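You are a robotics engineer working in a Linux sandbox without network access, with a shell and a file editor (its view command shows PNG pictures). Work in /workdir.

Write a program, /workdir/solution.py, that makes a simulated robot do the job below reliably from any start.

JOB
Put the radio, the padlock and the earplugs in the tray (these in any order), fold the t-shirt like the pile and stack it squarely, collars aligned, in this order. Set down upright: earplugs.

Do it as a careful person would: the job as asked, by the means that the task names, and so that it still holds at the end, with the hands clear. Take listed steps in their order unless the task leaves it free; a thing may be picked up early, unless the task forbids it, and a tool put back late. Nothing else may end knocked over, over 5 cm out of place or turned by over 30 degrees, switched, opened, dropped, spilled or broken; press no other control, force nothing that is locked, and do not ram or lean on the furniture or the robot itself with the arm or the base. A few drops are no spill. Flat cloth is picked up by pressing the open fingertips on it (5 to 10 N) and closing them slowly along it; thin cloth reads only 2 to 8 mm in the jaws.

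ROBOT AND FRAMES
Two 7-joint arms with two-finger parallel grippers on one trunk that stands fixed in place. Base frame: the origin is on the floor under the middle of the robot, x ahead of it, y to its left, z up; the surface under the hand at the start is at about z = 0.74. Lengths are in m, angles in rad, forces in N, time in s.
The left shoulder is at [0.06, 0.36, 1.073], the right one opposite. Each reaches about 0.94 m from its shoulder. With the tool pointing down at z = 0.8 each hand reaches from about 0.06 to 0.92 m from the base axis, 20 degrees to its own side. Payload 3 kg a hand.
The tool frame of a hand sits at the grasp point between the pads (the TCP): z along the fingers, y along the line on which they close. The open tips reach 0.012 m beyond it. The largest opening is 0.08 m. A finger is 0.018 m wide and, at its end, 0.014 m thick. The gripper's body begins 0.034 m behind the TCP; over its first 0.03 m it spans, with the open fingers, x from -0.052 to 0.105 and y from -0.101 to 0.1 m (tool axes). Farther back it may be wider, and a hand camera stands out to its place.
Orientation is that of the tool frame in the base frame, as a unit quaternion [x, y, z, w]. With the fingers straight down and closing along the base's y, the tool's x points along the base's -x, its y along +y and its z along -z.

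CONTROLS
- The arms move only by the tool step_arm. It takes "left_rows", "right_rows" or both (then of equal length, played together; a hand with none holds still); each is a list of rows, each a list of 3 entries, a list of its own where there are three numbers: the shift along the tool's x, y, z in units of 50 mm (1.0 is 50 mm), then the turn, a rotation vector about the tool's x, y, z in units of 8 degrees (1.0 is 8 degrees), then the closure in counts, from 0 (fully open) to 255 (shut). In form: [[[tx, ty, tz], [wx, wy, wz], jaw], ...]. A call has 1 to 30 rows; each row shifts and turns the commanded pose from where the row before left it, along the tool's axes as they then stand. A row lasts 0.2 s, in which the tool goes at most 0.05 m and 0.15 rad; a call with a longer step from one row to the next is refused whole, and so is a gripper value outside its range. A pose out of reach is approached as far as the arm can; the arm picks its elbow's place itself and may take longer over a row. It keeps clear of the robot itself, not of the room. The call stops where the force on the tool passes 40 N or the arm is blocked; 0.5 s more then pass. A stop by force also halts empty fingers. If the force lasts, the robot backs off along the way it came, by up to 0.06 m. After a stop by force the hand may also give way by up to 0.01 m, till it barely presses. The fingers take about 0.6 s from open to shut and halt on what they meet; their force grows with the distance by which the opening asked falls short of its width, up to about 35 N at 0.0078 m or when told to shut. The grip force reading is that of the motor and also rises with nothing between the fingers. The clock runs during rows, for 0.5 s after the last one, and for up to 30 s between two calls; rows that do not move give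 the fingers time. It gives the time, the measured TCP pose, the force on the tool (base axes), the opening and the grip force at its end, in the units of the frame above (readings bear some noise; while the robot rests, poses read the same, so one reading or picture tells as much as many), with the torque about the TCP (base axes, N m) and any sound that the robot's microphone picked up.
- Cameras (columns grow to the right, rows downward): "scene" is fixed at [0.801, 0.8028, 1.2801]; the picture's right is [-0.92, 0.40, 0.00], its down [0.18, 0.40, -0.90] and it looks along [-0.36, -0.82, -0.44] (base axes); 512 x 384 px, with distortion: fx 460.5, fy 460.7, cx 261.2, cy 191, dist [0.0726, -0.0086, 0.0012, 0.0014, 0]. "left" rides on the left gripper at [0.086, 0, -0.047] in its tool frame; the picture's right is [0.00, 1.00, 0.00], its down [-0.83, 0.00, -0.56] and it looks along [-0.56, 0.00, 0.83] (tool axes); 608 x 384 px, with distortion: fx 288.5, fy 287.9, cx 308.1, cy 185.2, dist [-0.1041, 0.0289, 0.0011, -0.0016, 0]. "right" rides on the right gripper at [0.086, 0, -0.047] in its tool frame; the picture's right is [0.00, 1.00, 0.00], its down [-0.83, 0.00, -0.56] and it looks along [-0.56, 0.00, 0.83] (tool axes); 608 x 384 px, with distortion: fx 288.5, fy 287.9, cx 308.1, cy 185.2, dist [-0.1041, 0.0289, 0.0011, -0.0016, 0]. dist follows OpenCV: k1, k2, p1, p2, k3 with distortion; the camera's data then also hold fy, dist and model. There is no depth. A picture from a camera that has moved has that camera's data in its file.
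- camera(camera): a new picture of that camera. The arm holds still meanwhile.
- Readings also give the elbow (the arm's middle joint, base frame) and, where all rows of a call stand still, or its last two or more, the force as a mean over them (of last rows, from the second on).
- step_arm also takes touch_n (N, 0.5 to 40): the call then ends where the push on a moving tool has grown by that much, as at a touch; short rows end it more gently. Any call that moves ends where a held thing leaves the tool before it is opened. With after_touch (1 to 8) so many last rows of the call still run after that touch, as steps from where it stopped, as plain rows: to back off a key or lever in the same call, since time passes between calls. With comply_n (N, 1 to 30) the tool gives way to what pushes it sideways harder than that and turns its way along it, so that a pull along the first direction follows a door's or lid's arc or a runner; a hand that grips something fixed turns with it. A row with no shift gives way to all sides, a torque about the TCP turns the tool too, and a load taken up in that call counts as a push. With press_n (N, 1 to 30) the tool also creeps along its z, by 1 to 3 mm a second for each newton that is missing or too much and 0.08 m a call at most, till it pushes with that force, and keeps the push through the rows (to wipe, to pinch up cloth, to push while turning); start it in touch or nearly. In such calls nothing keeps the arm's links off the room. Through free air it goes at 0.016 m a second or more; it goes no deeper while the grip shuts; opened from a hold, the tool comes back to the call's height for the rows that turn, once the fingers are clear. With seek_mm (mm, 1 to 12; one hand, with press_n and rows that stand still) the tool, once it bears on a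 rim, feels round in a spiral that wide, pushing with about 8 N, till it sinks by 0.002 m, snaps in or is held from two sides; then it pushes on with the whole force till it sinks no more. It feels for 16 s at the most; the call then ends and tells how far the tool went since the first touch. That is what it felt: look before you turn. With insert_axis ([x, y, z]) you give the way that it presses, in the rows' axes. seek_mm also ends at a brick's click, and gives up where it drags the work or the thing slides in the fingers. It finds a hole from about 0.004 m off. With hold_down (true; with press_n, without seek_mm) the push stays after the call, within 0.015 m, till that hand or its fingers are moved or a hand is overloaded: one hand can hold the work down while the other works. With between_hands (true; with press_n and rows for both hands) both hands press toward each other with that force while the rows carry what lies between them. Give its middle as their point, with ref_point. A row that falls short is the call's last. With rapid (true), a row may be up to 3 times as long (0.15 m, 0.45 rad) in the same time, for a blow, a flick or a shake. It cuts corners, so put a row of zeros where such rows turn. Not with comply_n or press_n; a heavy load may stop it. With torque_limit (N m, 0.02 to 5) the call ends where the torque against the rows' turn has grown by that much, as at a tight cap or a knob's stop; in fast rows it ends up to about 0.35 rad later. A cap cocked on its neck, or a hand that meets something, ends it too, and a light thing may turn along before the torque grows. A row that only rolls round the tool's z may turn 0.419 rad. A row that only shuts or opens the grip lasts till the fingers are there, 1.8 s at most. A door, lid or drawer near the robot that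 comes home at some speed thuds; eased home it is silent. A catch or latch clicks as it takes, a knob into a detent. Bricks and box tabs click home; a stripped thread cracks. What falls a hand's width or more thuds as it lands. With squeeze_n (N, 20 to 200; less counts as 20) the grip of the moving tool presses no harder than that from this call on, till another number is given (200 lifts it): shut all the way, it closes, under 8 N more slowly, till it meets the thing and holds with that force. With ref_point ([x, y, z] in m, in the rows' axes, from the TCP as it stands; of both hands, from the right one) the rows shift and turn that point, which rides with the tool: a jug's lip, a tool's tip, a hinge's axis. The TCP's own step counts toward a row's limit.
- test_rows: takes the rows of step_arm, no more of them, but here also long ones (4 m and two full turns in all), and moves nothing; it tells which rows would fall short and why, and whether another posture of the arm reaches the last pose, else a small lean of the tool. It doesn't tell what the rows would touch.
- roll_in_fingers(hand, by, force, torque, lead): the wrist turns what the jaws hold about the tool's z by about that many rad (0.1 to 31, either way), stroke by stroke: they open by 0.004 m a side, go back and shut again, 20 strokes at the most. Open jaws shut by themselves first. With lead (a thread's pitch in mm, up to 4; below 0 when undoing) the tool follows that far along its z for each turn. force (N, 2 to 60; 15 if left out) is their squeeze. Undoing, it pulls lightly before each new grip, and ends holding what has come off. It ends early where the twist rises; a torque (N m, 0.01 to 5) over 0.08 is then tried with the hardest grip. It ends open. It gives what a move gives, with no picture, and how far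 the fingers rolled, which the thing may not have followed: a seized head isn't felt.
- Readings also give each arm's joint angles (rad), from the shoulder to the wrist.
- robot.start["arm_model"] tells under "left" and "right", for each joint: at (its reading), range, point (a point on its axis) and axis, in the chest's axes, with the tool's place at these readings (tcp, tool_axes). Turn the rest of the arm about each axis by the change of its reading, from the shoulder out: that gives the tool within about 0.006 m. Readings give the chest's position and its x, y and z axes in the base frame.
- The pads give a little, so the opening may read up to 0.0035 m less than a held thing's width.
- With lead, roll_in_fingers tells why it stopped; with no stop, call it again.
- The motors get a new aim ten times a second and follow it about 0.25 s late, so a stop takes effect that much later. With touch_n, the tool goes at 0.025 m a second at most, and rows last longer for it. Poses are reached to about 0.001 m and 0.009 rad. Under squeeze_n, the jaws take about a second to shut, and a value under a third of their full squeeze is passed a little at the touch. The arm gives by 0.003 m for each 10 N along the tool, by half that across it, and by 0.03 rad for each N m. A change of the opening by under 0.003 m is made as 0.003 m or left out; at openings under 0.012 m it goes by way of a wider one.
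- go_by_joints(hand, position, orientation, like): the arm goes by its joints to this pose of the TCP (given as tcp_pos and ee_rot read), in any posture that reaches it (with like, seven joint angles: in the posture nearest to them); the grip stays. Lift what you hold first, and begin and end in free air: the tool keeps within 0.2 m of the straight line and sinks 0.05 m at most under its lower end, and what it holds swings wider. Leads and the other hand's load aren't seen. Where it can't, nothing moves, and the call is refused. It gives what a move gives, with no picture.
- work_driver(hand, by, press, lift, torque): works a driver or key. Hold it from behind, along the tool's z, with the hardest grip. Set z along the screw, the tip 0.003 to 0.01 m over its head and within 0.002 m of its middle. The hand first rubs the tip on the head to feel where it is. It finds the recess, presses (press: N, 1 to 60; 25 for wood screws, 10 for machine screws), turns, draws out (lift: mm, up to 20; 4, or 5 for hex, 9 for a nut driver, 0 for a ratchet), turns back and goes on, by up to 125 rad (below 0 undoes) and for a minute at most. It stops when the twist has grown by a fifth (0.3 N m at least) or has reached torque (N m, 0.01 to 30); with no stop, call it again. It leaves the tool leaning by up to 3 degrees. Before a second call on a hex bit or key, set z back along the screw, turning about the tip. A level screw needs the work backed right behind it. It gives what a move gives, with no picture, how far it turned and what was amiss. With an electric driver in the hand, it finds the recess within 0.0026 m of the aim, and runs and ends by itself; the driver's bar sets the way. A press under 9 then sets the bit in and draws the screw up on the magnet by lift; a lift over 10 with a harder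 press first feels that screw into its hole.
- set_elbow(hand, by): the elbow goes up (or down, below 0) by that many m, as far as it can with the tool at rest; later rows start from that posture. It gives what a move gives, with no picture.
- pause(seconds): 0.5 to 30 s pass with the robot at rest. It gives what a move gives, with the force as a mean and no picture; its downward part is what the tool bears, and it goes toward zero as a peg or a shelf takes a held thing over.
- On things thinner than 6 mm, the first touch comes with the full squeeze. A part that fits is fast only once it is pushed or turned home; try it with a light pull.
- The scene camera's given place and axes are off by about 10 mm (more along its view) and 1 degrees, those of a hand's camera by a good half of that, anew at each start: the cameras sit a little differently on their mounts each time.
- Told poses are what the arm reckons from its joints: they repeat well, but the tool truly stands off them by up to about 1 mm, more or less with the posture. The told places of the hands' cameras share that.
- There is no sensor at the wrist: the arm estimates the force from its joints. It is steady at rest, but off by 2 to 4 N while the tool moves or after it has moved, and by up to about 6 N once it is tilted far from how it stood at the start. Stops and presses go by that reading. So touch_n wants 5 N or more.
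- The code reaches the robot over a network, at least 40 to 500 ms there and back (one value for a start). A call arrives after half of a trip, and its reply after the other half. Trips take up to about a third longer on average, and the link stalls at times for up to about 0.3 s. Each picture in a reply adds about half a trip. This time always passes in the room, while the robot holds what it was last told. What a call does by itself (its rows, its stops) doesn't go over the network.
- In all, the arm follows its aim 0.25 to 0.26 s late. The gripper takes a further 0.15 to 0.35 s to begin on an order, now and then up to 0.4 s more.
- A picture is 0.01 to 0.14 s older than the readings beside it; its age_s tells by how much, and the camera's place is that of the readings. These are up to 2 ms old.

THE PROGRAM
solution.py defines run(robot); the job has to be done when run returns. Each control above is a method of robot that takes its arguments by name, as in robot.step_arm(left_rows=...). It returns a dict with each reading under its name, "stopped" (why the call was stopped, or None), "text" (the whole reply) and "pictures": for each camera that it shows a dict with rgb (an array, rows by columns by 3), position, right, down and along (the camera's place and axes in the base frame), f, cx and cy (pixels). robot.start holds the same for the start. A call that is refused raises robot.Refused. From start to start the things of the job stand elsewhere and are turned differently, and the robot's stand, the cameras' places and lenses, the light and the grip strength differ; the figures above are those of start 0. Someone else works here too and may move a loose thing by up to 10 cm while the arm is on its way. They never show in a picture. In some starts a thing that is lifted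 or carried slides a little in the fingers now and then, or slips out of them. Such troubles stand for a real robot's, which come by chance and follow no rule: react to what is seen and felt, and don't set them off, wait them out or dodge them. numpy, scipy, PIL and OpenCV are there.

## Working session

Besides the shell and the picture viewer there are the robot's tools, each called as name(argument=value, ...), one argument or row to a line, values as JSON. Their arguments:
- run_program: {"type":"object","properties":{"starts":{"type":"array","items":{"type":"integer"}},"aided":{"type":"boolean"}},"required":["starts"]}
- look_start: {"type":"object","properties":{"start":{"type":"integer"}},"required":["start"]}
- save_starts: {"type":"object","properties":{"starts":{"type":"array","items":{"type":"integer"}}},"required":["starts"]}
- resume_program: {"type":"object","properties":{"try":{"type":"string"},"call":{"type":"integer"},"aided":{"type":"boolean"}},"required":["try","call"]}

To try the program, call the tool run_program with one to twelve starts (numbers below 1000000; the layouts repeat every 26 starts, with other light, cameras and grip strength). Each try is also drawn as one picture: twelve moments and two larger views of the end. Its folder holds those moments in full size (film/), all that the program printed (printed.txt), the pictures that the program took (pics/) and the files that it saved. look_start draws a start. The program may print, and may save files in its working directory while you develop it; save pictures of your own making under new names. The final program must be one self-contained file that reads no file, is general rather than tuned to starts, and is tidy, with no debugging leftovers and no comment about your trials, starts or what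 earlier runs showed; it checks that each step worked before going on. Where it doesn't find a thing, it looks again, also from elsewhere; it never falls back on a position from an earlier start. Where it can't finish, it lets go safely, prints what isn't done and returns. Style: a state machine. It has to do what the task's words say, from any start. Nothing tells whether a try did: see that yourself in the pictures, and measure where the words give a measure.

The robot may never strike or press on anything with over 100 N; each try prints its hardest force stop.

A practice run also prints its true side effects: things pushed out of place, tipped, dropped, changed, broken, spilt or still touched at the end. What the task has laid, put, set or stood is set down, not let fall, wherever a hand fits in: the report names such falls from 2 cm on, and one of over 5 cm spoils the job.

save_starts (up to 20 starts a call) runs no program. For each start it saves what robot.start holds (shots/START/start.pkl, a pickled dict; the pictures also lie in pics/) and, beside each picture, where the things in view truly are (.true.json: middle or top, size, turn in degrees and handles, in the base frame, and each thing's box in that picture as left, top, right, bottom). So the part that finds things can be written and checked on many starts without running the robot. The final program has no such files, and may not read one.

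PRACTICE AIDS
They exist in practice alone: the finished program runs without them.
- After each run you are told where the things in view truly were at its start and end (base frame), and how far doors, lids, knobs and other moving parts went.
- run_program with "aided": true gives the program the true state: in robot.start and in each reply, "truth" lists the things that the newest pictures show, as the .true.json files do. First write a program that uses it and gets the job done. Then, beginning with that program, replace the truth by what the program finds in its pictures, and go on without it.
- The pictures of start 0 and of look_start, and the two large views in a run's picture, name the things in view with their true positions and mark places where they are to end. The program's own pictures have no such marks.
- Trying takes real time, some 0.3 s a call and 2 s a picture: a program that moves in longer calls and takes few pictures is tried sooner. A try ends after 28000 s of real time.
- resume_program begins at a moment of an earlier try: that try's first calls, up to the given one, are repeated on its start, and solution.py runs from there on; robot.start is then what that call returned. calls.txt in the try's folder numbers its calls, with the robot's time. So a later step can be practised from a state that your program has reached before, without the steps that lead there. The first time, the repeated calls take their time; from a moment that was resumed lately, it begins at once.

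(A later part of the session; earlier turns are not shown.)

```bash
cd /workdir; cat src/a_head.py src/c_arm.py
```

```text
"""Put the radio, padlock and earplugs in the tray, then fold the t-shirt and stack it on the pile."""
import itertools
import math
import time
from collections import Counter

import cv2
import numpy as np
from scipy import ndimage
from scipy.optimize import least_squares, minimize
from scipy.spatial.transform import Rotation

HANDS = ("left", "right")
OTHER = {"left": "right", "right": "left"}
SIDE = {"left": 1.0, "right": -1.0}
TABLE_Z = 0.74
UP = np.array([0.0, 0.0, 1.0])
FINGERS_DOWN = np.diag([-1.0, 1.0, -1.0])
QUARTER = math.pi / 2


class Trouble(Exception):
    """A step could not be carried out."""


# ---------------------------------------------------------------- geometry

def turn(vector):
    """Rotation matrix of a rotation vector."""
    x, y, z = vector
    angle = math.sqrt(x * x + y * y + z * z)
    if angle < 1e-15:
        return np.eye(3)
    k = np.array([[0.0, -z, y], [z, 0.0, -x], [-y, x, 0.0]]) / angle
    return np.eye(3) + math.sin(angle) * k + (1 - math.cos(angle)) * (k @ k)


def turn_vector(matrix):
    return Rotation.from_matrix(matrix).as_rotvec()


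def wrap(angle, period=2 * math.pi):
    return (angle + period / 2) % period - period / 2


def heading(angle):
    return np.array([math.cos(angle), math.sin(angle)])


def angle_of(v):
    return math.atan2(v[1], v[0])


def unit(v):
    return np.asarray(v, float) / max(np.linalg.norm(v), 1e-9)


def left_of(v):
    return np.array([-v[1], v[0]])


def at(xy, height):
    """The point over xy at a height above the table."""
    return np.array([xy[0], xy[1], TABLE_Z + height])


def pose(xy, height, yaw=0.0, pitch=0.0, roll=0.0):
    """Fingers down, the camera looking along yaw; pitch swings the fingers the way it looks, roll to its left."""
    return np.array([xy[0], xy[1], TABLE_Z + height, yaw, pitch, roll])


def aimed(xy, height, yaw, pitch):
    """The pose from which the hand's camera has a place on the table in the middle of its picture."""
    ahead = -0.086 * math.cos(pitch) - 0.047 * math.sin(pitch)
    ahead += (height + 0.047 * math.cos(pitch) - 0.086 * math.sin(pitch)) * math.tan(pitch + 0.54)
    return pose(xy - ahead * heading(yaw), height, yaw, pitch)


def raised(p, height):
    """The same pose at another height above the table."""
    return np.r_[p[:2], TABLE_Z + height, p[3:]]


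def tool_axes(p):
    return turn((0, 0, p[3])) @ turn((p[5], -p[4], 0)) @ FINGERS_DOWN


def rectangle(centre, angle, half):
    along = heading(angle)
    return np.array([centre + i * half[0] * along + j * half[1] * left_of(along)
                     for i, j in ((1, 1), (-1, 1), (-1, -1), (1, -1))])


def disk(radius):
    r = max(1, int(round(radius)))
    return cv2.getStructuringElement(cv2.MORPH_ELLIPSE, (2 * r + 1, 2 * r + 1))


def opened(mask, radius):
    return cv2.morphologyEx(mask.astype(np.uint8), cv2.MORPH_OPEN, disk(radius)) > 0


def closed(mask, radius):
    return cv2.morphologyEx(mask.astype(np.uint8), cv2.MORPH_CLOSE, disk(radius)) > 0


def grown(mask, radius):
    return cv2.distanceTransform((~mask).astype(np.uint8), cv2.DIST_L2, 5) <= radius + 0.01


def shrunk(mask, radius):
    return ~grown(~mask, radius)


def filled(mask):
    outlines, _ = cv2.findContours(mask.astype(np.uint8), cv2.RETR_EXTERNAL, cv2.CHAIN_APPROX_SIMPLE)
    return cv2.drawContours(np.zeros(mask.shape, np.uint8), outlines, -1, 1, cv2.FILLED) > 0


def hull(mask):
    outline = cv2.convexHull(cv2.findNonZero(mask.astype(np.uint8)))
    return cv2.fillConvexPoly(np.zeros(mask.shape, np.uint8), outline, 1) > 0


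def blobs(mask, least=1):
    """The connected parts of a mask with at least so many pixels, largest first."""
    count, labels, stats, _ = cv2.connectedComponentsWithStats(mask.astype(np.uint8))
    order = sorted(range(1, count), key=lambda i: -stats[i, cv2.CC_STAT_AREA])
    return [labels == i for i in order if stats[i, cv2.CC_STAT_AREA] >= least]



# ---------------------------------------------------------------- arms

class Arm:
    """One arm's kinematics, to foresee whether it reaches a pose and where its links will pass."""

    SPAN = 0.692
    HAND_BALLS = np.array([(x, y, -0.05, 0.017) for x in (-0.017, 0.017) for y in (-0.086, 0.086)]
                          + [(0, y, -0.08, 0.032) for y in (-0.07, 0.07)]
                          + [(0.088, 0, -0.055, 0.022), (-0.032, 0, -0.058, 0.024), (0.05, 0, -0.125, 0.04),
                             (0, 0, -0.14, 0.055), (0, 0, -0.207, 0.062), (0, 0, -0.255, 0.05)])

    def __init__(self, model, chest, chest_axes):
        chest, chest_axes = np.array(chest), np.array(chest_axes)
        self.zero, self.limits = np.array(model["at"]), np.array(model["range"])
        self.points = chest + np.array(model["point"]) @ chest_axes
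        self.axes = np.array([unit(a) for a in np.array(model["axis"]) @ chest_axes])
        self.tcp = chest + np.array(model["tcp"]) @ chest_axes
        self.tool = (np.array(model["tool_axes"]) @ chest_axes).T
        self.shoulder = self.points[1]
        self.cross = np.array([np.cross(np.eye(3), a) for a in self.axes])

    def forward(self, joints):
        """The TCP, the tool's axes, and a point on and the direction of each joint's axis."""
        angles = (joints - self.zero)[:, None, None]
        turns = np.eye(3) + np.sin(angles) * self.cross + (1 - np.cos(angles)) * (self.cross @ self.cross)
        rotation, shift = np.eye(3), np.zeros(3)
        points, axes = np.empty((7, 3)), np.empty((7, 3))
        for i in range(7):
            points[i], axes[i] = rotation @ self.points[i] + shift, rotation @ self.axes[i]
            rotation = rotation @ turns[i]
            shift = points[i] - rotation @ self.points[i]
        return rotation @ self.tcp + shift, rotation @ self.tool, points, axes

    def advance(self, joints, goal, free=np.ones(7), rounds=5):
        """The joints after the least motion of the free ones to a pose, and the arm's balls there; or None."""
        axes_wanted = tool_axes(goal)
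        for _ in range(rounds):
            tcp, tool, points, axes = self.forward(joints)
            spin = axes_wanted @ tool.T
            error = np.r_[goal[:3] - tcp, 0.5 * (spin - spin.T)[[2, 0, 1], [1, 2, 0]]]
            if np.abs(error).max() < 0.002:
                inside = (joints > self.limits[:, 0] - 0.005) & (joints < self.limits[:, 1] + 0.005)
                return (joints, self.balls(tcp, tool, points, axes)) if inside.all() else None
            jacobian = np.r_[np.cross(axes, tcp - points).T, axes.T] * free
            step = jacobian.T @ np.linalg.solve(jacobian @ jacobian.T + 1e-4 * np.eye(6), error)
            joints = joints + step * min(1.0, 0.5 / np.abs(step).max())
        return None

    def posture(self, goal, twist=0.0):
        """Joints for a pose with the elbow up, twisted to the left by so much; or None."""
        bearing = angle_of(goal[:2] - self.shoulder[:2])
        seed = np.array([bearing + twist, 0.3, -twist, 1.9, 0.0, 0.9, goal[3] - bearing])
        seed[[0, 2, 6]] *= np.sign(self.axes[[0, 2, 6], 2])
        reached = self.advance(seed, goal, np.array([1, 1, 0, 1, 1, 1, 1]), 20)
        return reached and reached[0]

    def balls(self, tcp, tool, points, axes):
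        """Balls (x, y, z, radius) that wrap the hand, the forearm and the elbow."""
        elbow, wrist = points[3], points[5]
        links = [(*elbow - 0.04 * axes[3], 0.07), (*elbow + 0.04 * axes[3], 0.07), (*(2 * elbow + wrist) / 3, 0.075),
                 (*wrist, 0.065), (*wrist - 0.075 * axes[5], 0.056), (*(elbow + 2 * wrist) / 3 - 0.07 * axes[5], 0.05)]
        return np.r_[np.c_[tcp + self.HAND_BALLS[:, :3] @ tool.T, self.HAND_BALLS[:, 3]], links]

    def wrist(self, places, p):
        """Where the wrist's centre and its bulge would be with the TCP at these places, turned like pose p."""
        along = tool_axes(p)[:, 2]
        flange = places - 0.207 * along
        back = self.shoulder - flange
        back -= (back @ along)[..., None] * along
        back /= np.linalg.norm(back, axis=-1, keepdims=True)
        return flange + 0.088 * back, flange + 0.088 * back + 0.075 * back @ np.cross(np.eye(3), along)

    def span(self, p):
        """How far the wrist's centre is from the shoulder in a pose."""
        return np.linalg.norm(self.wrist(p[:3], p)[0] - self.shoulder)

    def fits(self, places, p, walls):
        """A quick guess at whether the arm has reach and room with its TCP at these places."""
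        centre, bulge = self.wrist(places, p)
        roomy = [bulge[..., :2] @ normal - offset > 0.065 for normal, offset in walls]
        return np.all(roomy + [np.linalg.norm(centre - self.shoulder, axis=-1) < self.SPAN], 0)

    def clears_trunk(self, xy):
        """Whether the arm gets over these places without crossing too closely before the trunk."""
        offset = np.asarray(xy) - self.shoulder[:2]
        return -np.sign(self.shoulder[1]) * offset[..., 1] < 1.5 * offset[..., 0]

    def leaned(self, p):
        """The pose with the fingers swung outward by as little as brings it within reach."""
        if self.span(p) <= self.SPAN:
            return p
        outward = np.r_[0, 0, 0, 0, heading(angle_of(p[:2] - self.shoulder[:2]) - p[3])]
        low, high = 0.0, 1.25
        for _ in range(9):
            middle = (low + high) / 2
            low, high = (low, middle) if self.span(p + middle * outward) <= self.SPAN else (middle, high)
        return p + high * outward

    def lean(self, p):
        """By how much the fingers have to swing outward to reach a pose."""
        return np.linalg.norm(self.leaned(p) - p)

    def yaws(self, xy, yaw, period=2 * math.pi):
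        """All yaws equal to this one up to the period that the last joint can take over xy."""
        bearing = angle_of(np.asarray(xy) - self.shoulder[:2])
        low, high = np.sort(self.limits[6] * self.axes[6, 2] / abs(self.axes[6, 2])) + bearing
        first = low + 0.1 + (yaw - low - 0.1) % period
        return list(np.arange(first, high - 0.1, period))


class Body:
    """Both arms: their readings, their moves and their cameras."""

    def __init__(self, robot):
        self.robot, self.reply = robot, robot.start
        start = robot.start
        self.arms = {h: Arm(start["arm_model"][h], start["chest position"], start["chest axes"]) for h in HANDS}
        self.jaws = {h: self.counts(self.gap(h)) for h in HANDS}
        self.mounts = {h: np.zeros(6) for h in HANDS}
        self.greens = dict.fromkeys(HANDS)
        self.walls = []

    @staticmethod
    def counts(opening):
        return int(np.clip(round(255 * (1 - opening / 0.08)), 0, 255))

    def gap(self, hand):
        return self.reply[hand + "_finger_gap"]

    def joints(self, hand):
        return np.array(self.reply[hand + "_joint angles"], float)

    def axes(self, hand):
        return Rotation.from_quat(self.reply[hand + "_ee_rot"]).as_matrix()

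    def pose(self, hand):
        axes = self.axes(hand)
        lean = unit(axes[:2, 2]) * math.acos(np.clip(-axes[2, 2], -1, 1))
        yaw = angle_of((turn((lean[1], -lean[0], 0)).T @ axes @ FINGERS_DOWN)[:, 0])
        arm = self.arms[hand]
        rough = (angle_of(self.reply[hand + "_tcp_pos"][:2] - arm.shoulder[:2])
                 + self.joints(hand)[6] * np.sign(arm.axes[6, 2]))
        yaw = rough + wrap(yaw - rough)
        return np.r_[self.reply[hand + "_tcp_pos"], yaw, lean @ heading(yaw), lean @ left_of(heading(yaw))]

    def balls(self, hand):
        """Balls round the arm as it stands, with one for the fingers."""
        arm = self.arms[hand]
        return np.r_[arm.balls(*arm.forward(self.joints(hand))), [(*self.pose(hand)[:3], 0.02 + self.gap(hand) / 2)]]

    def view(self, picture, hand):
        view = View(picture, hand, self.gap(hand), self.greens[hand])
        view.mount(self.mounts[hand])
        for ball in self.balls(OTHER[hand]):
            view.hide_ball(ball[:3], ball[3] + 0.015)
        self.greens[hand] = view.green
        return view

    def look(self, hand):
        return self.view(self.robot.camera(camera=hand)["pictures"][hand], hand)

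    def sample(self, paths, shift, spin, lean=True, starts=None):
        """Cut the hands' paths, which have equally many waypoints, into common steps no longer than given."""
        hands = list(paths)
        corners = np.array([[(starts or {}).get(h, self.pose(h)), *paths[h]] for h in hands]).swapaxes(0, 1)

        def cost(a, b):
            gap = b - a
            return max(np.linalg.norm(gap[:, :3], axis=1).max() / shift, np.linalg.norm(gap[:, 3:], axis=1).max() / spin)

        def fitted(poses):
            return np.array([self.arms[h].leaned(p) for h, p in zip(hands, poses)]) if lean else poses

        steps, last = [], corners[0]
        for goal in corners[1:]:
            first, goal = last, fitted(goal)
            count = max(1, math.ceil(cost(first, goal) - 1e-6))
            for share in np.arange(1, count + 1) / count:
                here = fitted(first + (goal - first) * share)
                parts = max(1, math.ceil(cost(last, here) - 1e-6))
                steps += [last + (here - last) * i / parts for i in range(1, parts + 1)]
                last = here
        return {h: [s[i] for s in steps] for i, h in enumerate(hands)}

    def foresee(self, hand, path, start=None, lean=True, solids=()):
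        """The least room left to walls and solids along a path, and the pose and joints at its end."""
        first, joints = start or (self.pose(hand), self.joints(hand))
        steps = self.sample({hand: path}, 0.05, 0.25, lean, {hand: first})[hand]
        rooms = []
        for step in [first] + steps:
            reached = self.arms[hand].advance(joints, step)
            if reached is None:
                return -1.0, None
            joints, balls = reached
            rooms.append(self.room(balls, solids))
        return self.least(rooms), (steps[-1], joints)

    @staticmethod
    def least(rooms):
        """The least of these rooms, but for a first stretch on which the arm only gets out of a tight place."""
        first = next((i for i in range(1, len(rooms)) if rooms[i] < rooms[i - 1] - 0.001), len(rooms) - 1)
        return min(rooms[first:])

    def room(self, balls, solids):
        """The least room between balls and the table, the walls with what may hang on them, and solids."""
        bottoms = balls[:, 2] - balls[:, 3] - TABLE_Z
        trim = np.where(balls[:, 2] + balls[:, 3] > TABLE_Z + 0.11, 0.018, -0.008)
        return min([bottoms.min() + 0.003]
                   + [(balls[:, :2] @ normal - offset - balls[:, 3] - trim).min() for normal, offset in self.walls]
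                   + [np.maximum(s.distance(balls[:, :2]) - balls[:, 3], bottoms - s.height + 0.007).min() for s in solids])

    def posture(self, hand, goal, twist, solids):
        """Joints for a pose in which the arm is clear of walls and solids; or None."""
        arm = self.arms[hand]
        joints = arm.posture(goal, twist)
        return None if joints is None or self.room(arm.balls(*arm.forward(joints)), solids) < 0.01 else joints

    def play(self, steps, jaws, **options):
        """Send the steps as rows; tell whether the hands got to the last one."""
        count = len(next(iter(steps.values())))
        for first in range(0, count, 30):
            rows = {}
            for hand, poses in steps.items():
                place, axes = self.pose(hand)[:3], self.axes(hand)
                rows[hand + "_rows"] = []
                for p, jaw in zip(poses[first:first + 30], jaws[hand][first:]):
                    shift, spin = axes.T @ (p[:3] - place), turn_vector(axes.T @ tool_axes(p))
                    rows[hand + "_rows"].append([(shift / 0.05).tolist(), (spin / math.radians(8)).tolist(), int(jaw)])
                    place, axes, self.jaws[hand] = p[:3], tool_axes(p), int(jaw)
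            self.reply = self.robot.step_arm(**rows, **options)
            ends = {h: poses[:first + 30][-1] for h, poses in steps.items()}
            if self.reply["stopped"] or any(np.linalg.norm(self.pose(h)[:3] - p[:3]) > 0.007
                                            or abs(self.pose(h)[3] - p[3]) > 0.06 for h, p in ends.items()):
                return False
        return True

    def move(self, paths, speed=0.22, spin=0.68, opening=None, lean=True, **options):
        """Move the hands along their waypoints together; tell whether they arrived."""
        steps = self.sample(paths, 0.2 * speed, 0.2 * spin, lean)
        if speed > 0.22 or spin > 0.68:
            options["rapid"] = True
        jaws = {h: [self.jaws[h] if opening is None else self.counts(opening)] * len(steps[h]) for h in steps}
        return self.play(steps, jaws, **options)

    def travel(self, paths, **options):
        """A move through free air, which has to arrive."""
        if not self.move(paths, **options):
            raise Trouble(f"the arm did not get there ({self.reply['stopped'] or 'out of reach'})")

    def swing_room(self, hand, joints, solids=()):
        """The least room on the way to these joints when all of them turn evenly."""
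        arm, first = self.arms[hand], self.joints(hand)
        way = np.linspace(first, joints, 3 + int(np.abs(joints - first).max() / 0.25))
        return self.least([self.room(arm.balls(*arm.forward(q)), solids) for q in way])

    def swing(self, hand, goal, joints):
        """Go to a pose by the joints, in the posture given; tell whether the robot had a way there."""
        try:
            self.reply = self.robot.go_by_joints(hand=hand, position=goal[:3].tolist(), like=joints.tolist(),
                                                 orientation=Rotation.from_matrix(tool_axes(goal)).as_quat().tolist())
        except self.robot.Refused:
            return False
        if self.reply["stopped"] or np.linalg.norm(self.pose(hand)[:3] - goal[:3]) > 0.01:
            raise Trouble(f"the arm did not get there ({self.reply['stopped']})")
        return True

    def grip(self, openings, rows=1, **options):
        self.jaws.update({h: self.counts(width) for h, width in openings.items()})
        still = {h + "_rows": [[[0, 0, 0], [0, 0, 0], self.jaws[h]]] * rows for h in openings}
        self.reply = self.robot.step_arm(**still, **options)
```

```bash
cd /workdir; cat src/k_shirt.py
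```

```text
    # ------------------------------------------------------------ the t-shirt: opening it out

    def lane(self, half):
        """The middle and the half width of the free strip between tray and pile that is nearest to straight ahead."""
        low, high = self.table.across(self.tray.corners).max(), self.table.across(self.pile.corners).min()
        half = min(half, (high - low) / 2)
        return float(np.clip(0.0, low + half, high - half)), half

    def spot(self, deep, across):
        """A place on the table, counted from its edge or, where that is very near, from the hands' nearest work."""
        return self.table.place(deep + max(0.0, 0.36 - self.table.edge), across)

    def pair(self, across, *stations):
        """Paths for both hands, facing each other, through stations of depth, half distance and height."""
        return {h: [pose(self.spot(deep, across + SIDE[h] * half), height, self.table.yaw - SIDE[h] * QUARTER)
                    for deep, half, height in stations] for h in HANDS}

    def see(self, views, height=0.004):
        return Shirt(views, self.table, self.spot(0.25, self.lane(1.0)[0]), [self.tray, self.pile], height)

    def overview(self):
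        """The t-shirt as both hands see it from high up; after each miss they look from elsewhere."""
        body, middle = self.body, self.lane(0.3)[0] + (0.0, 0.12, -0.12)[self.troubles["t-shirt"] % 3]
        low = [h for h in HANDS if body.pose(h)[2] < TABLE_Z + 0.12]
        if low:
            body.travel({h: [raised(body.pose(h), 0.13)] for h in low})
        deep = max(0.13, self.table.deep(self.sheet.centre if self.sheet else self.spot(0.26, 0)) - 0.13)
        goals = {h: pose(self.table.place(deep, middle + SIDE[h] * 0.175), 0.45, self.table.yaw, -0.3) for h in HANDS}
        if self.heap is not None or not body.move({h: [p] for h, p in goals.items()}, speed=0.4, spin=1.6, opening=0.08):
            for hand in sorted(HANDS, key=lambda h: SIDE[h] * body.pose(h)[1]):
                self.go(hand, [goals[hand]])
        return self.see([body.look(h) for h in HANDS], 0.012 if self.sheet or self.halved else 0.005)

    def read_shirt(self):
        """See how the t-shirt lies and choose the step that fits."""
        shirt = self.shirt = self.overview()
        self.troubles["t-shirt"] = 0
        self.packet = shirt.packet() if self.halved else None
        if self.packet:
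            return "line_up"
        if self.home and np.linalg.norm(self.home.centre - self.pile.centre) > 0.04:
            return "return_pile"
        self.sheet = self.spread_sheet()
        if self.sheet and shirt.printed() is None:
            return self.next_fold()
        face_up, self.sheet, self.folds = self.sheet is not None, None, 0
        if self.heap or self.tow:
            return "tow_tip"
        if self.table.deep(shirt.outline).min() < 0.009 and self.table.deep(shirt.centre) < 0.26:
            self.goal = 0.07
            return "shift_shirt"
        self.halved, hem = False, shirt.body(self.table.inward, 0.12)
        if hem and abs(hem.half[1] - Shirt.HALF) < 0.022 and not face_up and self.shakes < 3:
            return "shake_out"
        return "take_pair" if self.laid_out else "take_tip"

    def tow_tip(self):
        """Take the tip at the heap's near left and tow it round to the right, so that another tip trails behind.

        A tip beyond the right hand's reach is towed the first part of the way by the left hand.
        """
        table, inward, left, yaw = self.table, self.table.inward, self.table.left, self.table.yaw
        self.park("left")
        if self.tow:
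            (tip, middle), into, shift = self.tow, inward, np.zeros(2)
        else:
            tip, into = self.shirt.tip(lambda xy: xy @ unit(left - inward))
            middle = table.place(min(table.deep(self.shirt.centre), max(0.24, 0.62 - table.edge)),
                                 max(table.across(self.shirt.centre), -0.03 if table.edge < 0.42 else 0.01))
            shift = middle - self.shirt.centre
        view = self.overlook(tip, 0.3, ["right"])
        if view:
            tip, into = self.see([view], 0.006).tip(lambda xy: -np.linalg.norm(xy - tip))
        grip, turning = tip + 0.02 * into, middle - 0.2 * inward + 0.03 * left
        hand = "right" if self.body.arms["right"].lean(pose(grip, 0.017)) < 0.2 else "left"
        self.make_way(hand, grip, turning)
        turned = self.cloth.yaw(hand, [grip], left_of(into), angle_of(into))
        self.cloth.pinch({hand: (pose(grip, 0.017, turned), 0 * into)}, 0.03)
        path = [pose(grip, 0.06, turned), pose(grip + shift, 0.06, turned)]
        if hand == "left":
            path += [pose(turning, 0.06, yaw), pose(turning, 0.022, yaw)]
        else:
            path += [pose(turning, 0.07, yaw), pose(middle - 0.18 * inward - 0.14 * left, 0.07, yaw + 0.8),
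                     pose(middle - 0.1 * inward - 0.27 * left, 0.08, yaw + QUARTER)]
        self.heap = None
        try:
            self.cloth.carry({hand: path}, spin=1.0)
        finally:
            self.tow = self.body.pose(hand)[:2], middle
        if hand == "left":
            self.cloth.release([hand])
            return "tow_tip"
        self.tow, self.tail = None, ("left", middle + 0.02 * inward, 0.22, unit(inward + 0.7 * left))
        return "take_second"

    def take_tip(self):
        """Take a near tip with the right hand: on the right, or on the left to turn the print to the table."""
        table, arm = self.table, self.body.arms["right"]
        way = (1 if self.shirt.printed() else -1) * table.left - table.inward
        tip, into = self.shirt.tip(lambda xy: 0.15 * xy @ way - arm.lean(pose(xy, 0.017)) - (table.deep(xy) < 0.009))
        self.park("left", far=True)
        self.cloth.pinch({"right": self.cloth.tip_grip("right", tip, into, 0.018, table.yaw + 0.8)}, 0.03)
        return "hoist"

    def hoist(self):
        """Let the t-shirt hang from one hand, then trail it toward that hand's side, which lays its lowest tip bare."""
        hand = "right" if self.cloth.holds("right") else "left"
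        side, (middle, room) = SIDE[hand], self.lane(0.29)
        self.body.grip({OTHER[hand]: 0.08})
        self.park(OTHER[hand], far=True)
        here, yaw = self.body.pose(hand), self.table.yaw - side * QUARTER
        self.cloth.carry({hand: [raised(here, max(0.35, here[2] - TABLE_Z)),
                                 pose(self.spot(0.19, middle - side * 0.13), 0.58, yaw)]}, spin=1.0)
        self.cloth.carry({hand: [pose(self.spot(0.18, middle + side * 0.03), 0.42, yaw),
                                 pose(self.spot(0.16, middle + side * (room - 0.04)), 0.2, yaw)]})
        self.tail = OTHER[hand], self.spot(0.17, middle + side * (room - 0.46)), 0.3, -side * self.table.left
        return "take_second"

    def take_second(self):
        """Take the trailing tip with the free hand."""
        hand, above, height, trail = self.tail
        yaw = self.table.yaw - SIDE[hand] * QUARTER
        self.body.travel({hand: [pose(above, height, yaw, -0.15)]}, speed=0.4, spin=1.5, opening=0.08)
        tip, into = self.see([self.body.look(hand)], 0.006).tip(lambda xy: xy @ trail)
        self.cloth.pinch({hand: self.cloth.tip_grip(hand, tip, into, 0.011, yaw)}, 0.028)
        return "open_out"

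    def take_pair(self):
        """Where opening out has not laid the hem bare, take the tip that hung lowest and the one farthest from it."""
        table = self.table
        lowest = self.shirt.tip(lambda xy: -0.5 * table.deep(xy) - (table.deep(xy) < 0.009))
        tips = sorted((lowest, self.shirt.tip(lambda xy: np.linalg.norm(xy - lowest[0]))), key=lambda t: -table.across(t[0]))
        self.laid_out = False
        self.cloth.pinch({h: self.cloth.tip_grip(h, *tip, 0.015, table.yaw - SIDE[h] * QUARTER)
                          for h, tip in zip(HANDS, tips)}, 0.03)
        return "open_out"

    def open_out(self):
        """Let the t-shirt hang between the hands and draw it onto the table, which leaves its hem near and smooth."""
        middle, room = self.lane(0.29)
        half = min(0.23, room - 0.03)
        start = max(-0.04, 0.305 - self.table.edge)
        low = 0.27 if start < -0.025 else 0.365
        start -= self.table.deep(self.spot(0, 0))
        end = self.farthest(middle, start + 0.42, half, 0.05, 0.35)
        self.cloth.carry(self.pair(middle, (0.12, 0.17, 0.25), (start + 0.02, 0.23, 0.4)), speed=0.3, spin=1.0)
        self.cloth.carry(self.pair(middle, (start, 0.23, low), (start + 0.09, 0.23, low - 0.09),
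                                   (start + 0.24, half, low / 2 - 0.025), (end, half, 0.05)), speed=0.25)
        self.cloth.release(HANDS)
        self.laid_out, self.shakes = True, 0
        return "read_shirt"

    def shake_out(self):
        """Lift the t-shirt by the corners of its hem and lay it toward the robot, which leaves it flat."""
        box, middle = self.shirt.body(self.table.inward, 0.12), self.lane(0.25)[0]
        self.laid_out, self.shakes = False, self.shakes + 1
        self.cloth.pinch({h: (pose(box.point(0.03 - box.half[0], SIDE[h] * (box.half[1] - 0.022)), 0.017,
                                   box.angle - SIDE[h] * QUARTER), -box.along) for h in HANDS}, 0.028)
        far = self.farthest(middle, 0.505, 0.155, 0.48, 1.0)
        end = min(0.03, far - 0.46)
        self.cloth.carry(self.pair(middle, (0.12, 0.135, 0.15), (0.2, 0.155, 0.5)), speed=0.3)
        self.cloth.carry(self.pair(middle, (far, 0.155, 0.485)), spin=1.0)
        self.cloth.carry(self.pair(middle, *[(far, 0.155, 0.478)] * 3, (far - 0.15, 0.155, 0.32), (end + 0.05, 0.155, 0.05),
                                   (end, 0.155, 0.022)), spin=1.0)
        self.cloth.release(HANDS)
        return "read_shirt"

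    def farthest(self, across, deep, half, height, lean):
        """The depth, up to the given one, that the pair of hands reaches without leaning by more than so much."""
        while deep > 0 and any(self.body.arms[h].lean(path[0]) > lean
                               for h, path in self.pair(across, (deep, half, height)).items()):
            deep -= 0.005
        return deep

    # ------------------------------------------------------------ the t-shirt: folding it

    def spread_sheet(self):
        """The box of the body from hem to collar, where the t-shirt lies spread at full length; else None."""
        shirt, box = self.shirt, self.sheet
        if box is None:
            box = shirt.body(self.table.inward, 0.19)
            if box is None or abs(box.half[1] - Shirt.HALF) > 0.012:
                return None
        elif self.folds >= 4 and self.overhang() > 0.01:
            box = shirt.midline(box)
        neck, hem = shirt.neck(box), box.point(-box.half[0], 0)
        if neck is None and self.sheet:
            end = shirt.reach(box.centre, box.along, np.linspace(-0.06, 0.06, 13)).max()
            neck = box.point(end, 0) if abs(end - box.half[0]) < 0.04 else None
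        if neck is None:
            return None
        along = unit(neck - hem)
        near = shirt.reach(neck, -along, np.linspace(-0.05, 0.05, 5))
        overhangs = self.table.deep(neck - near.max() * along) < 0.012
        if near.min() < (0.3 if overhangs else 0.43) or shirt.area < 0.16 * near.min():
            return None
        length = max(2 * box.half[0] if self.sheet else Shirt.LENGTH, near.max()) if overhangs else np.median(near)
        return Solid(neck - length / 2 * along, angle_of(along), (length / 2, Shirt.HALF), 0.0)

    def flap(self):
        """The next part of a side to fold in: that side's hand, where to take the part and where to lay it.

        The sleeves come first, then the hem's corners, which go a little farther in, then whatever still juts out.
        """
        shirt = self.shirt
        sheet = shirt.midline(self.sheet) if self.folds >= 4 else self.sheet
        hem = Solid(sheet.point(-sheet.half[0], 0), sheet.angle, (0, 0), 0.0)
        outline = hem.local(shirt.outline)
        for part, hand in itertools.product(("sleeve", "corner", "rest") if self.folds < 8 else (), HANDS):
            side = SIDE[hand]
            if part == "sleeve":
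                reaches = shirt.reach(hem.centre, side * left_of(hem.along), -side * np.linspace(0.31, 0.37, 5))
                ahead, reach, limit, fold = 0.34, np.median(reaches), 0.14, 0.096
            elif part == "corner":
                ahead, reach = outline[np.argmax(outline @ (-0.9, side))] * (1, side) + (0.016, 0)
                limit, fold = 0.113, 0.084
            else:
                ahead, reach = outline[np.argmax(outline @ (-0.03, side))] * (1, side)
                limit, fold = 0.119 + 0.03 * ahead, 0.09
            if reach > limit:
                width = reach - 0.023
                width -= np.clip(0.055 - min(s.distance(hem.point(ahead, side * width)) for s in (self.tray, self.pile)), 0, 0.035)
                ahead += max(0.0, 0.014 - self.table.deep(hem.point(ahead, side * width)))
                return hand, hem.point(ahead, side * width), hem.point(ahead, side * min(2 * fold - width, width - 0.06))
        return None

    def next_fold(self):
        """The hem has to lie on the table for the sides to be folded, and to hang over its edge for the last fold."""
        flap = self.flap()
        if flap and (self.overhang() < 0.03 or self.table.deep(flap[1]) > 0.04):
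            return "fold_side"
        self.goal = self.overhang() + 0.015 if flap else -self.setback()
        self.folds = self.folds if flap else max(4, self.folds)
        return "shift_shirt" if self.goal else "fold_half"

    def fold_side(self):
        own, grip, landing = self.flap()
        out, arms = SIDE[own] * left_of(self.sheet.along), self.body.arms
        hand = min(HANDS, key=lambda h: max(arms[h].lean(pose(xy, 0.02)) for xy in (grip, landing)) + 0.3 * (h != own))
        if hand != own:
            self.park(own, far=True)
        yaw = self.cloth.yaw(hand, [grip, landing], out)
        self.folds += 1
        self.cloth.pinch({hand: (pose(grip, 0.017, yaw), out)}, 0.028)
        self.cloth.carry({hand: self.cloth.arc(grip, landing, yaw)}, speed=0.12)
        self.cloth.release([hand])
        return "read_shirt"

    def collar_grips(self):
        """For each hand a grip on its corner at the strip's collar end."""
        sheet, grips = self.sheet, {}
        for hand in HANDS:
            out = heading(sheet.angle + SIDE[hand] * 0.6)
            grip = self.shirt.corner(heading(sheet.angle + SIDE[hand] * 0.75)) - 0.028 * out
            grips[hand] = pose(grip, 0.017, angle_of(out) - SIDE[hand] * QUARTER, 0.2), out
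        return grips

    def overhang(self):
        """By how much the strip's hem reaches past the table's edge."""
        return -self.table.deep(self.sheet.point(-self.sheet.half[0], 0))

    def setback(self):
        """How far to draw the strip back for its hem to hang over the edge and both hands to reach its collar end."""
        grips = self.collar_grips()
        for back in np.arange(0, 0.3, 0.005):
            shift = -back * self.table.inward
            if self.overhang() + back > OVERHANG - 0.005 and all(
                    self.body.arms[h].lean(p + np.r_[0.015 * out + shift, 0, 0, 0, 0]) < 0.03 for h, (p, out) in grips.items()):
                break
        return back and back + 0.012

    def shift_shirt(self):
        """Slide the t-shirt inward or outward, pressing as near to its leading end as can be."""
        table, shirt, sheet = self.table, self.shirt, self.sheet
        axis, shift = sheet or Solid(shirt.centre, table.yaw, (0, 0), 0.0), self.goal * table.inward
        hand = "left" if table.across(axis.centre) > -0.06 else "right"
        inside = shirt.grid.depth(shirt.mask)
        press = max((axis.point(ahead, 0) for ahead in np.arange(-0.2, 0.1, 0.005)), key=lambda xy: (
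            min(table.deep([xy, xy + shift]).min(), 0.07), min(shirt.grid.read(inside, xy), 0.05),
            -max(self.body.arms[hand].lean(pose(p, 0.02)) for p in (xy, xy + shift)), xy @ shift))
        self.park(OTHER[hand])
        self.cloth.slide(hand, [pose(xy, 0, axis.angle) for xy in (press, press + shift)], (0.03 if sheet else 0.05, 0.016), 7)
        self.sheet = sheet and sheet.shifted(shift)
        return "read_shirt"

    def fold_half(self):
        """Fold the collar end over onto the hem, where the collar falls open over the edge; then slide the packet in.

        Lifting the collar end draws the strip in until no more of it hangs over the edge than is safe.
        """
        strip, grips, paths = self.shirt.midline(self.sheet), self.collar_grips(), {}
        crease = self.overhang() - OVERHANG
        self.cloth.pinch(grips, 0.03)
        for hand, (grip, _) in grips.items():
            ahead, aside = strip.local(grip[:2]) + (0.18 * crease, SIDE[hand] * 0.005)
            paths[hand] = [pose(strip.point(crease + share * ahead, aside), height, *grip[3:]) for share, height in TURNOVER]
        self.cloth.carry(paths, speed=0.15)
        self.cloth.release(HANDS)
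        self.halved = True
        self.packet = Solid(strip.point(crease - 0.12, 0), strip.angle + math.pi, (0.12, 0.105), 0.03)
        self.body.travel({h: [raised(self.body.pose(h), 0.17)] for h in HANDS})
        self.park("right")
        press = strip.point(crease - 0.085, 0)
        shift = (0.225 - self.table.deep(press)) * self.table.inward
        self.cloth.slide("left", [pose(xy, 0, strip.angle) for xy in (press, press + shift)])
        self.packet = self.packet.shifted(shift)
        return "line_up"

    # ------------------------------------------------------------ the t-shirt: stacking it

    @staticmethod
    def astride(box, ahead, height):
        """Poses for both hands, facing each other across the axis of the packet or the pile."""
        return {h: pose(box.point(ahead, SIDE[h] * 0.078), height, box.angle - SIDE[h] * QUARTER, 0.12) for h in HANDS}

    def strain(self, poses):
        return max(self.body.arms[h].lean(p) for h, p in poses.items())

    def station(self, pile, margin):
        """Where the packet has to lie for both hands to draw it onto a pile that stands so; None if they cannot."""
        table = self.table
        across = table.across(pile.corners).min() - 0.15 - margin
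        station = Solid(table.place(table.deep(pile.corners).max() + 0.03, across), table.yaw, self.packet.half, 0.03)
        roomy = across > table.across(self.tray.corners).max() + 0.17 + margin / 2
        reached = (self.strain(self.astride(station, margin - 0.1, 0.02)) < 0.03
                   and self.strain(self.astride(pile, 0.115 + margin, 0.278)) < 0.45)
        return station if roomy and reached else None

    def berth(self, view):
        """The nearest place at which both hands reach over the pile and to which it can be pushed; or None."""
        pile, table = self.pile, self.table
        if self.station(pile, self.margin - 0.02):
            return pile
        grid = Grid.around(pile.centre, 0.3, 0.003)
        top = view.top(grid)
        clutter = grid.xy[opened(top.seen & ~top.table, 3) & (pile.distance(grid.xy) > 0.03) & table.covers(grid)]
        ways = [heading(table.yaw + a) for a in np.radians(np.arange(180, 281, 5))]
        ways = [way for way in ways if self.cloth.can_shove(pile, way, clutter)]
        places = []
        for way in ways:
            along = (pile.shifted(length * way) for length in np.arange(0.03, 0.5, 0.01))
            along = (p for p in along if table.deep(p.centre) > 0.11 and self.distance("left", p.centre) > 0.425)
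            places += itertools.islice((p for p in along if self.station(p, self.margin)), 1)
        return min(places, key=lambda place: np.linalg.norm(place.centre - pile.centre), default=None)

    def see_pile(self, height=PILE_HEIGHT):
        view = self.overlook(self.pile.centre, 0.38, ["left"]) or self.body.look("left")
        pile = find_pile([view], self.pile, height)
        if pile is None:
            raise Trouble("the pile does not show as it should")
        self.pile = pile
        return view

    def see_packet(self):
        view = self.overlook(self.packet.centre, 0.36, ["left"]) or self.body.look("left")
        self.shirt = Shirt([view], self.table, self.packet.centre, [self.tray, self.pile], 0.015)
        self.packet = self.shirt.packet()
        if self.packet is None:
            raise Trouble("the folded t-shirt has lost its shape")

    def line_up(self):
        """Choose the next move that brings the pile within reach of both hands and the packet beside it."""
        self.park("right")
        view = self.see_pile()
        self.home = self.home or self.pile
        berth = self.berth(view)
        if berth is None and self.table.deep(self.pile.centre) > 0.22:
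            return "pull_pile"
        if berth is None:
            self.margin -= 0.012
            return "line_up" if self.margin > -0.02 else self.give_up()
        self.see_packet()
        if self.visits["fold_half"] < 3 and (self.shirt.jut(self.packet)[0] > 0.04
                                             or np.abs(self.packet.half - self.pile.half - 0.003).max() > 0.015):
            print("line_up: the t-shirt is not folded like the pile")
            self.halved, self.sheet = False, None
            return "read_shirt"
        station = self.station(berth, self.margin) or self.station(berth, self.margin - 0.02)
        offset, twist = station.local(self.packet.centre), wrap(station.angle - self.packet.angle)
        if (abs(twist) > 0.2 or not -0.02 < offset[0] < 0.04 or not -0.03 < offset[1] < 0.025
                or self.strain(self.astride(self.packet, -0.105, 0.02)) > 0.05):
            self.goal = station
            return "slide_packet"
        self.goal = berth
        return "stack" if berth is self.pile else "push_pile"

    def slide_packet(self):
        """Twist the packet round, so that its collar points away, and slide it to its station."""
        packet, goal = self.packet, self.goal
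        hand = min(HANDS, key=lambda h: self.distance(h, goal.centre))
        outward = goal.centre - self.shoulders[hand][:2]
        offset = goal.local(goal.centre - max(0.0, np.linalg.norm(outward) - 0.765) * unit(outward))
        twist = wrap(goal.angle - packet.angle)
        yaw = angle_of(outward) - SIDE[hand] * 0.8 - twist / 2
        pivot = packet.centre + max(0.0, 0.17 - self.table.deep(packet.centre)) * self.table.inward
        turning = [pose(pivot, 0, yaw), pose(pivot, 0, yaw + twist)] if abs(twist) > 0.8 else []
        self.make_way(hand, packet.centre, goal.centre)
        self.cloth.slide(hand, [pose(packet.point(*offset), 0, yaw), *turning,
                                pose(goal.point(*offset) + 0.04 * (goal.centre - packet.centre), 0, yaw + 1.03 * twist)])
        self.packet = goal
        return "line_up"

    def pull_pile(self):
        """Draw a pile whose far side is out of reach nearer by pressing on its top, along which the fingers slip."""
        outward = self.pile.centre - self.shoulders["left"][:2]
        way, yaw = -unit(outward), angle_of(outward)
        press = self.pile.centre + max(-0.02, np.linalg.norm(outward) - 0.79) * way
        self.cloth.slide("left", [pose(xy, 0, yaw) for xy in (press, press + 0.11 * way)], (0.06, 0.054), 8, 0.02)
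        self.pile = self.pile.shifted(0.06 * way)
        return "line_up"

    def push_pile(self):
        self.pile = self.cloth.shove(self.pile, self.goal.centre - self.pile.centre)
        return "line_up"

    def stack(self):
        """Lift the packet by its fold till it hangs, and lay it on the pile from the far edge toward the near one."""
        packet, pile, grips, self.under = self.packet, self.pile, {}, self.pile
        for hand, grip in self.astride(packet, 0.0, 0.017).items():
            fold = self.shirt.reach(grip[:2], -packet.along, (-0.006, 0, 0.006)).mean()
            grips[hand] = grip - np.r_[(fold - 0.034) * packet.along, 0, 0, 0, 0], -packet.along
        self.body.travel({h: [raised(p, 0.25) + np.r_[SIDE[h] * 0.04 * self.table.left, 0, 0, 0, 0]]
                          for h, (p, _) in grips.items()}, speed=0.35, spin=1.6)
        self.cloth.pinch(grips, 0.047, press=8)

        def over(box, *stations):
            return {h: [self.astride(box, packet.local(grips[h][0][:2])[0] + ahead, height)[h]
                        + np.r_[SIDE[h] * 0.003 * left_of(box.along), 0, 0, 0, 0]
                        for ahead, height in stations] for h in HANDS}

        self.cloth.carry(over(packet, *LIFTING), speed=0.15)
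        self.cloth.carry(over(pile, LAYING[0]), speed=0.12)
        self.cloth.carry(over(pile, *LAYING[1:]), speed=0.1)
        self.cloth.release(HANDS, 0.04)
        self.body.travel({h: [raised(self.body.pose(h), 0.2)] for h in HANDS}, speed=0.15)
        return "check_stack"

    def check_stack(self):
        """See whether the t-shirt covers the pile squarely, with its collar the same way and nothing sticking out."""
        self.park("right")
        view = self.see_pile(STACK_HEIGHT)
        self.ending = True
        self.shirt = Shirt([view], None, self.pile.centre, [], 0.05)
        jut = self.shirt.jut(self.pile)[0]
        if jut > 0.011 and self.visits["tuck_in"] < 3:
            return "tuck_in"
        overlap = np.abs(self.under.local(self.pile.corners)).max(0) - self.under.half
        self.stacked = jut < 0.015 and overlap.max() < 0.033 and abs(wrap(self.pile.angle - self.under.angle)) < 0.2
        return "return_pile"

    def tuck_in(self):
        """Scoop what sticks out at a side of the stack back between the t-shirt's layers with the shut fingers."""
        body, stack = self.body, self.pile
        jut, ahead, aside = self.shirt.jut(stack)
        yaw = self.cloth.yaw("left", [stack.point(ahead, aside)], stack.along)
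        path = [pose(stack.point(ahead, aside + np.sign(aside) * (out - jut)), height, yaw) for out, height in (
            (jut + 0.025, 0.17), (jut + 0.025, 0.04), (0.022, 0.056), (0.0, 0.057), (0.025, 0.06), (0.025, 0.17))]
        body.travel({"left": path[:1]}, speed=0.35, spin=1.6, opening=0.003)
        body.travel({"left": path[1:]}, speed=0.1)
        body.grip({"left": 0.08})
        return "check_stack"

    def return_pile(self):
        """Push the pile, with or without the t-shirt on it, back to where it stood, and steer it to its old turn."""
        pile = self.pile
        shift = self.cloth.leg(pile, self.home.point(0.005, 0.006))
        if shift is None:
            return "finish" if self.ending else "read_shirt"
        twist = np.clip(wrap(self.home.angle - pile.angle), *np.array([-1, 1]) * min(0.2, 1.2 * np.linalg.norm(shift)))
        self.park("right")
        self.go("left", [raised(self.cloth.pusher(pile, unit(shift)), 0.17)])
        run_up = RUN_UP if pile.height == PILE_HEIGHT else 0.018
        self.pile = self.cloth.shove(pile, shift, twist, run_up + 0.01 * self.troubles["pile"])
        self.troubles["pile"] += np.linalg.norm(self.pile.centre - pile.centre) < 0.005
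        self.see_pile(pile.height)
        return "return_pile"
```

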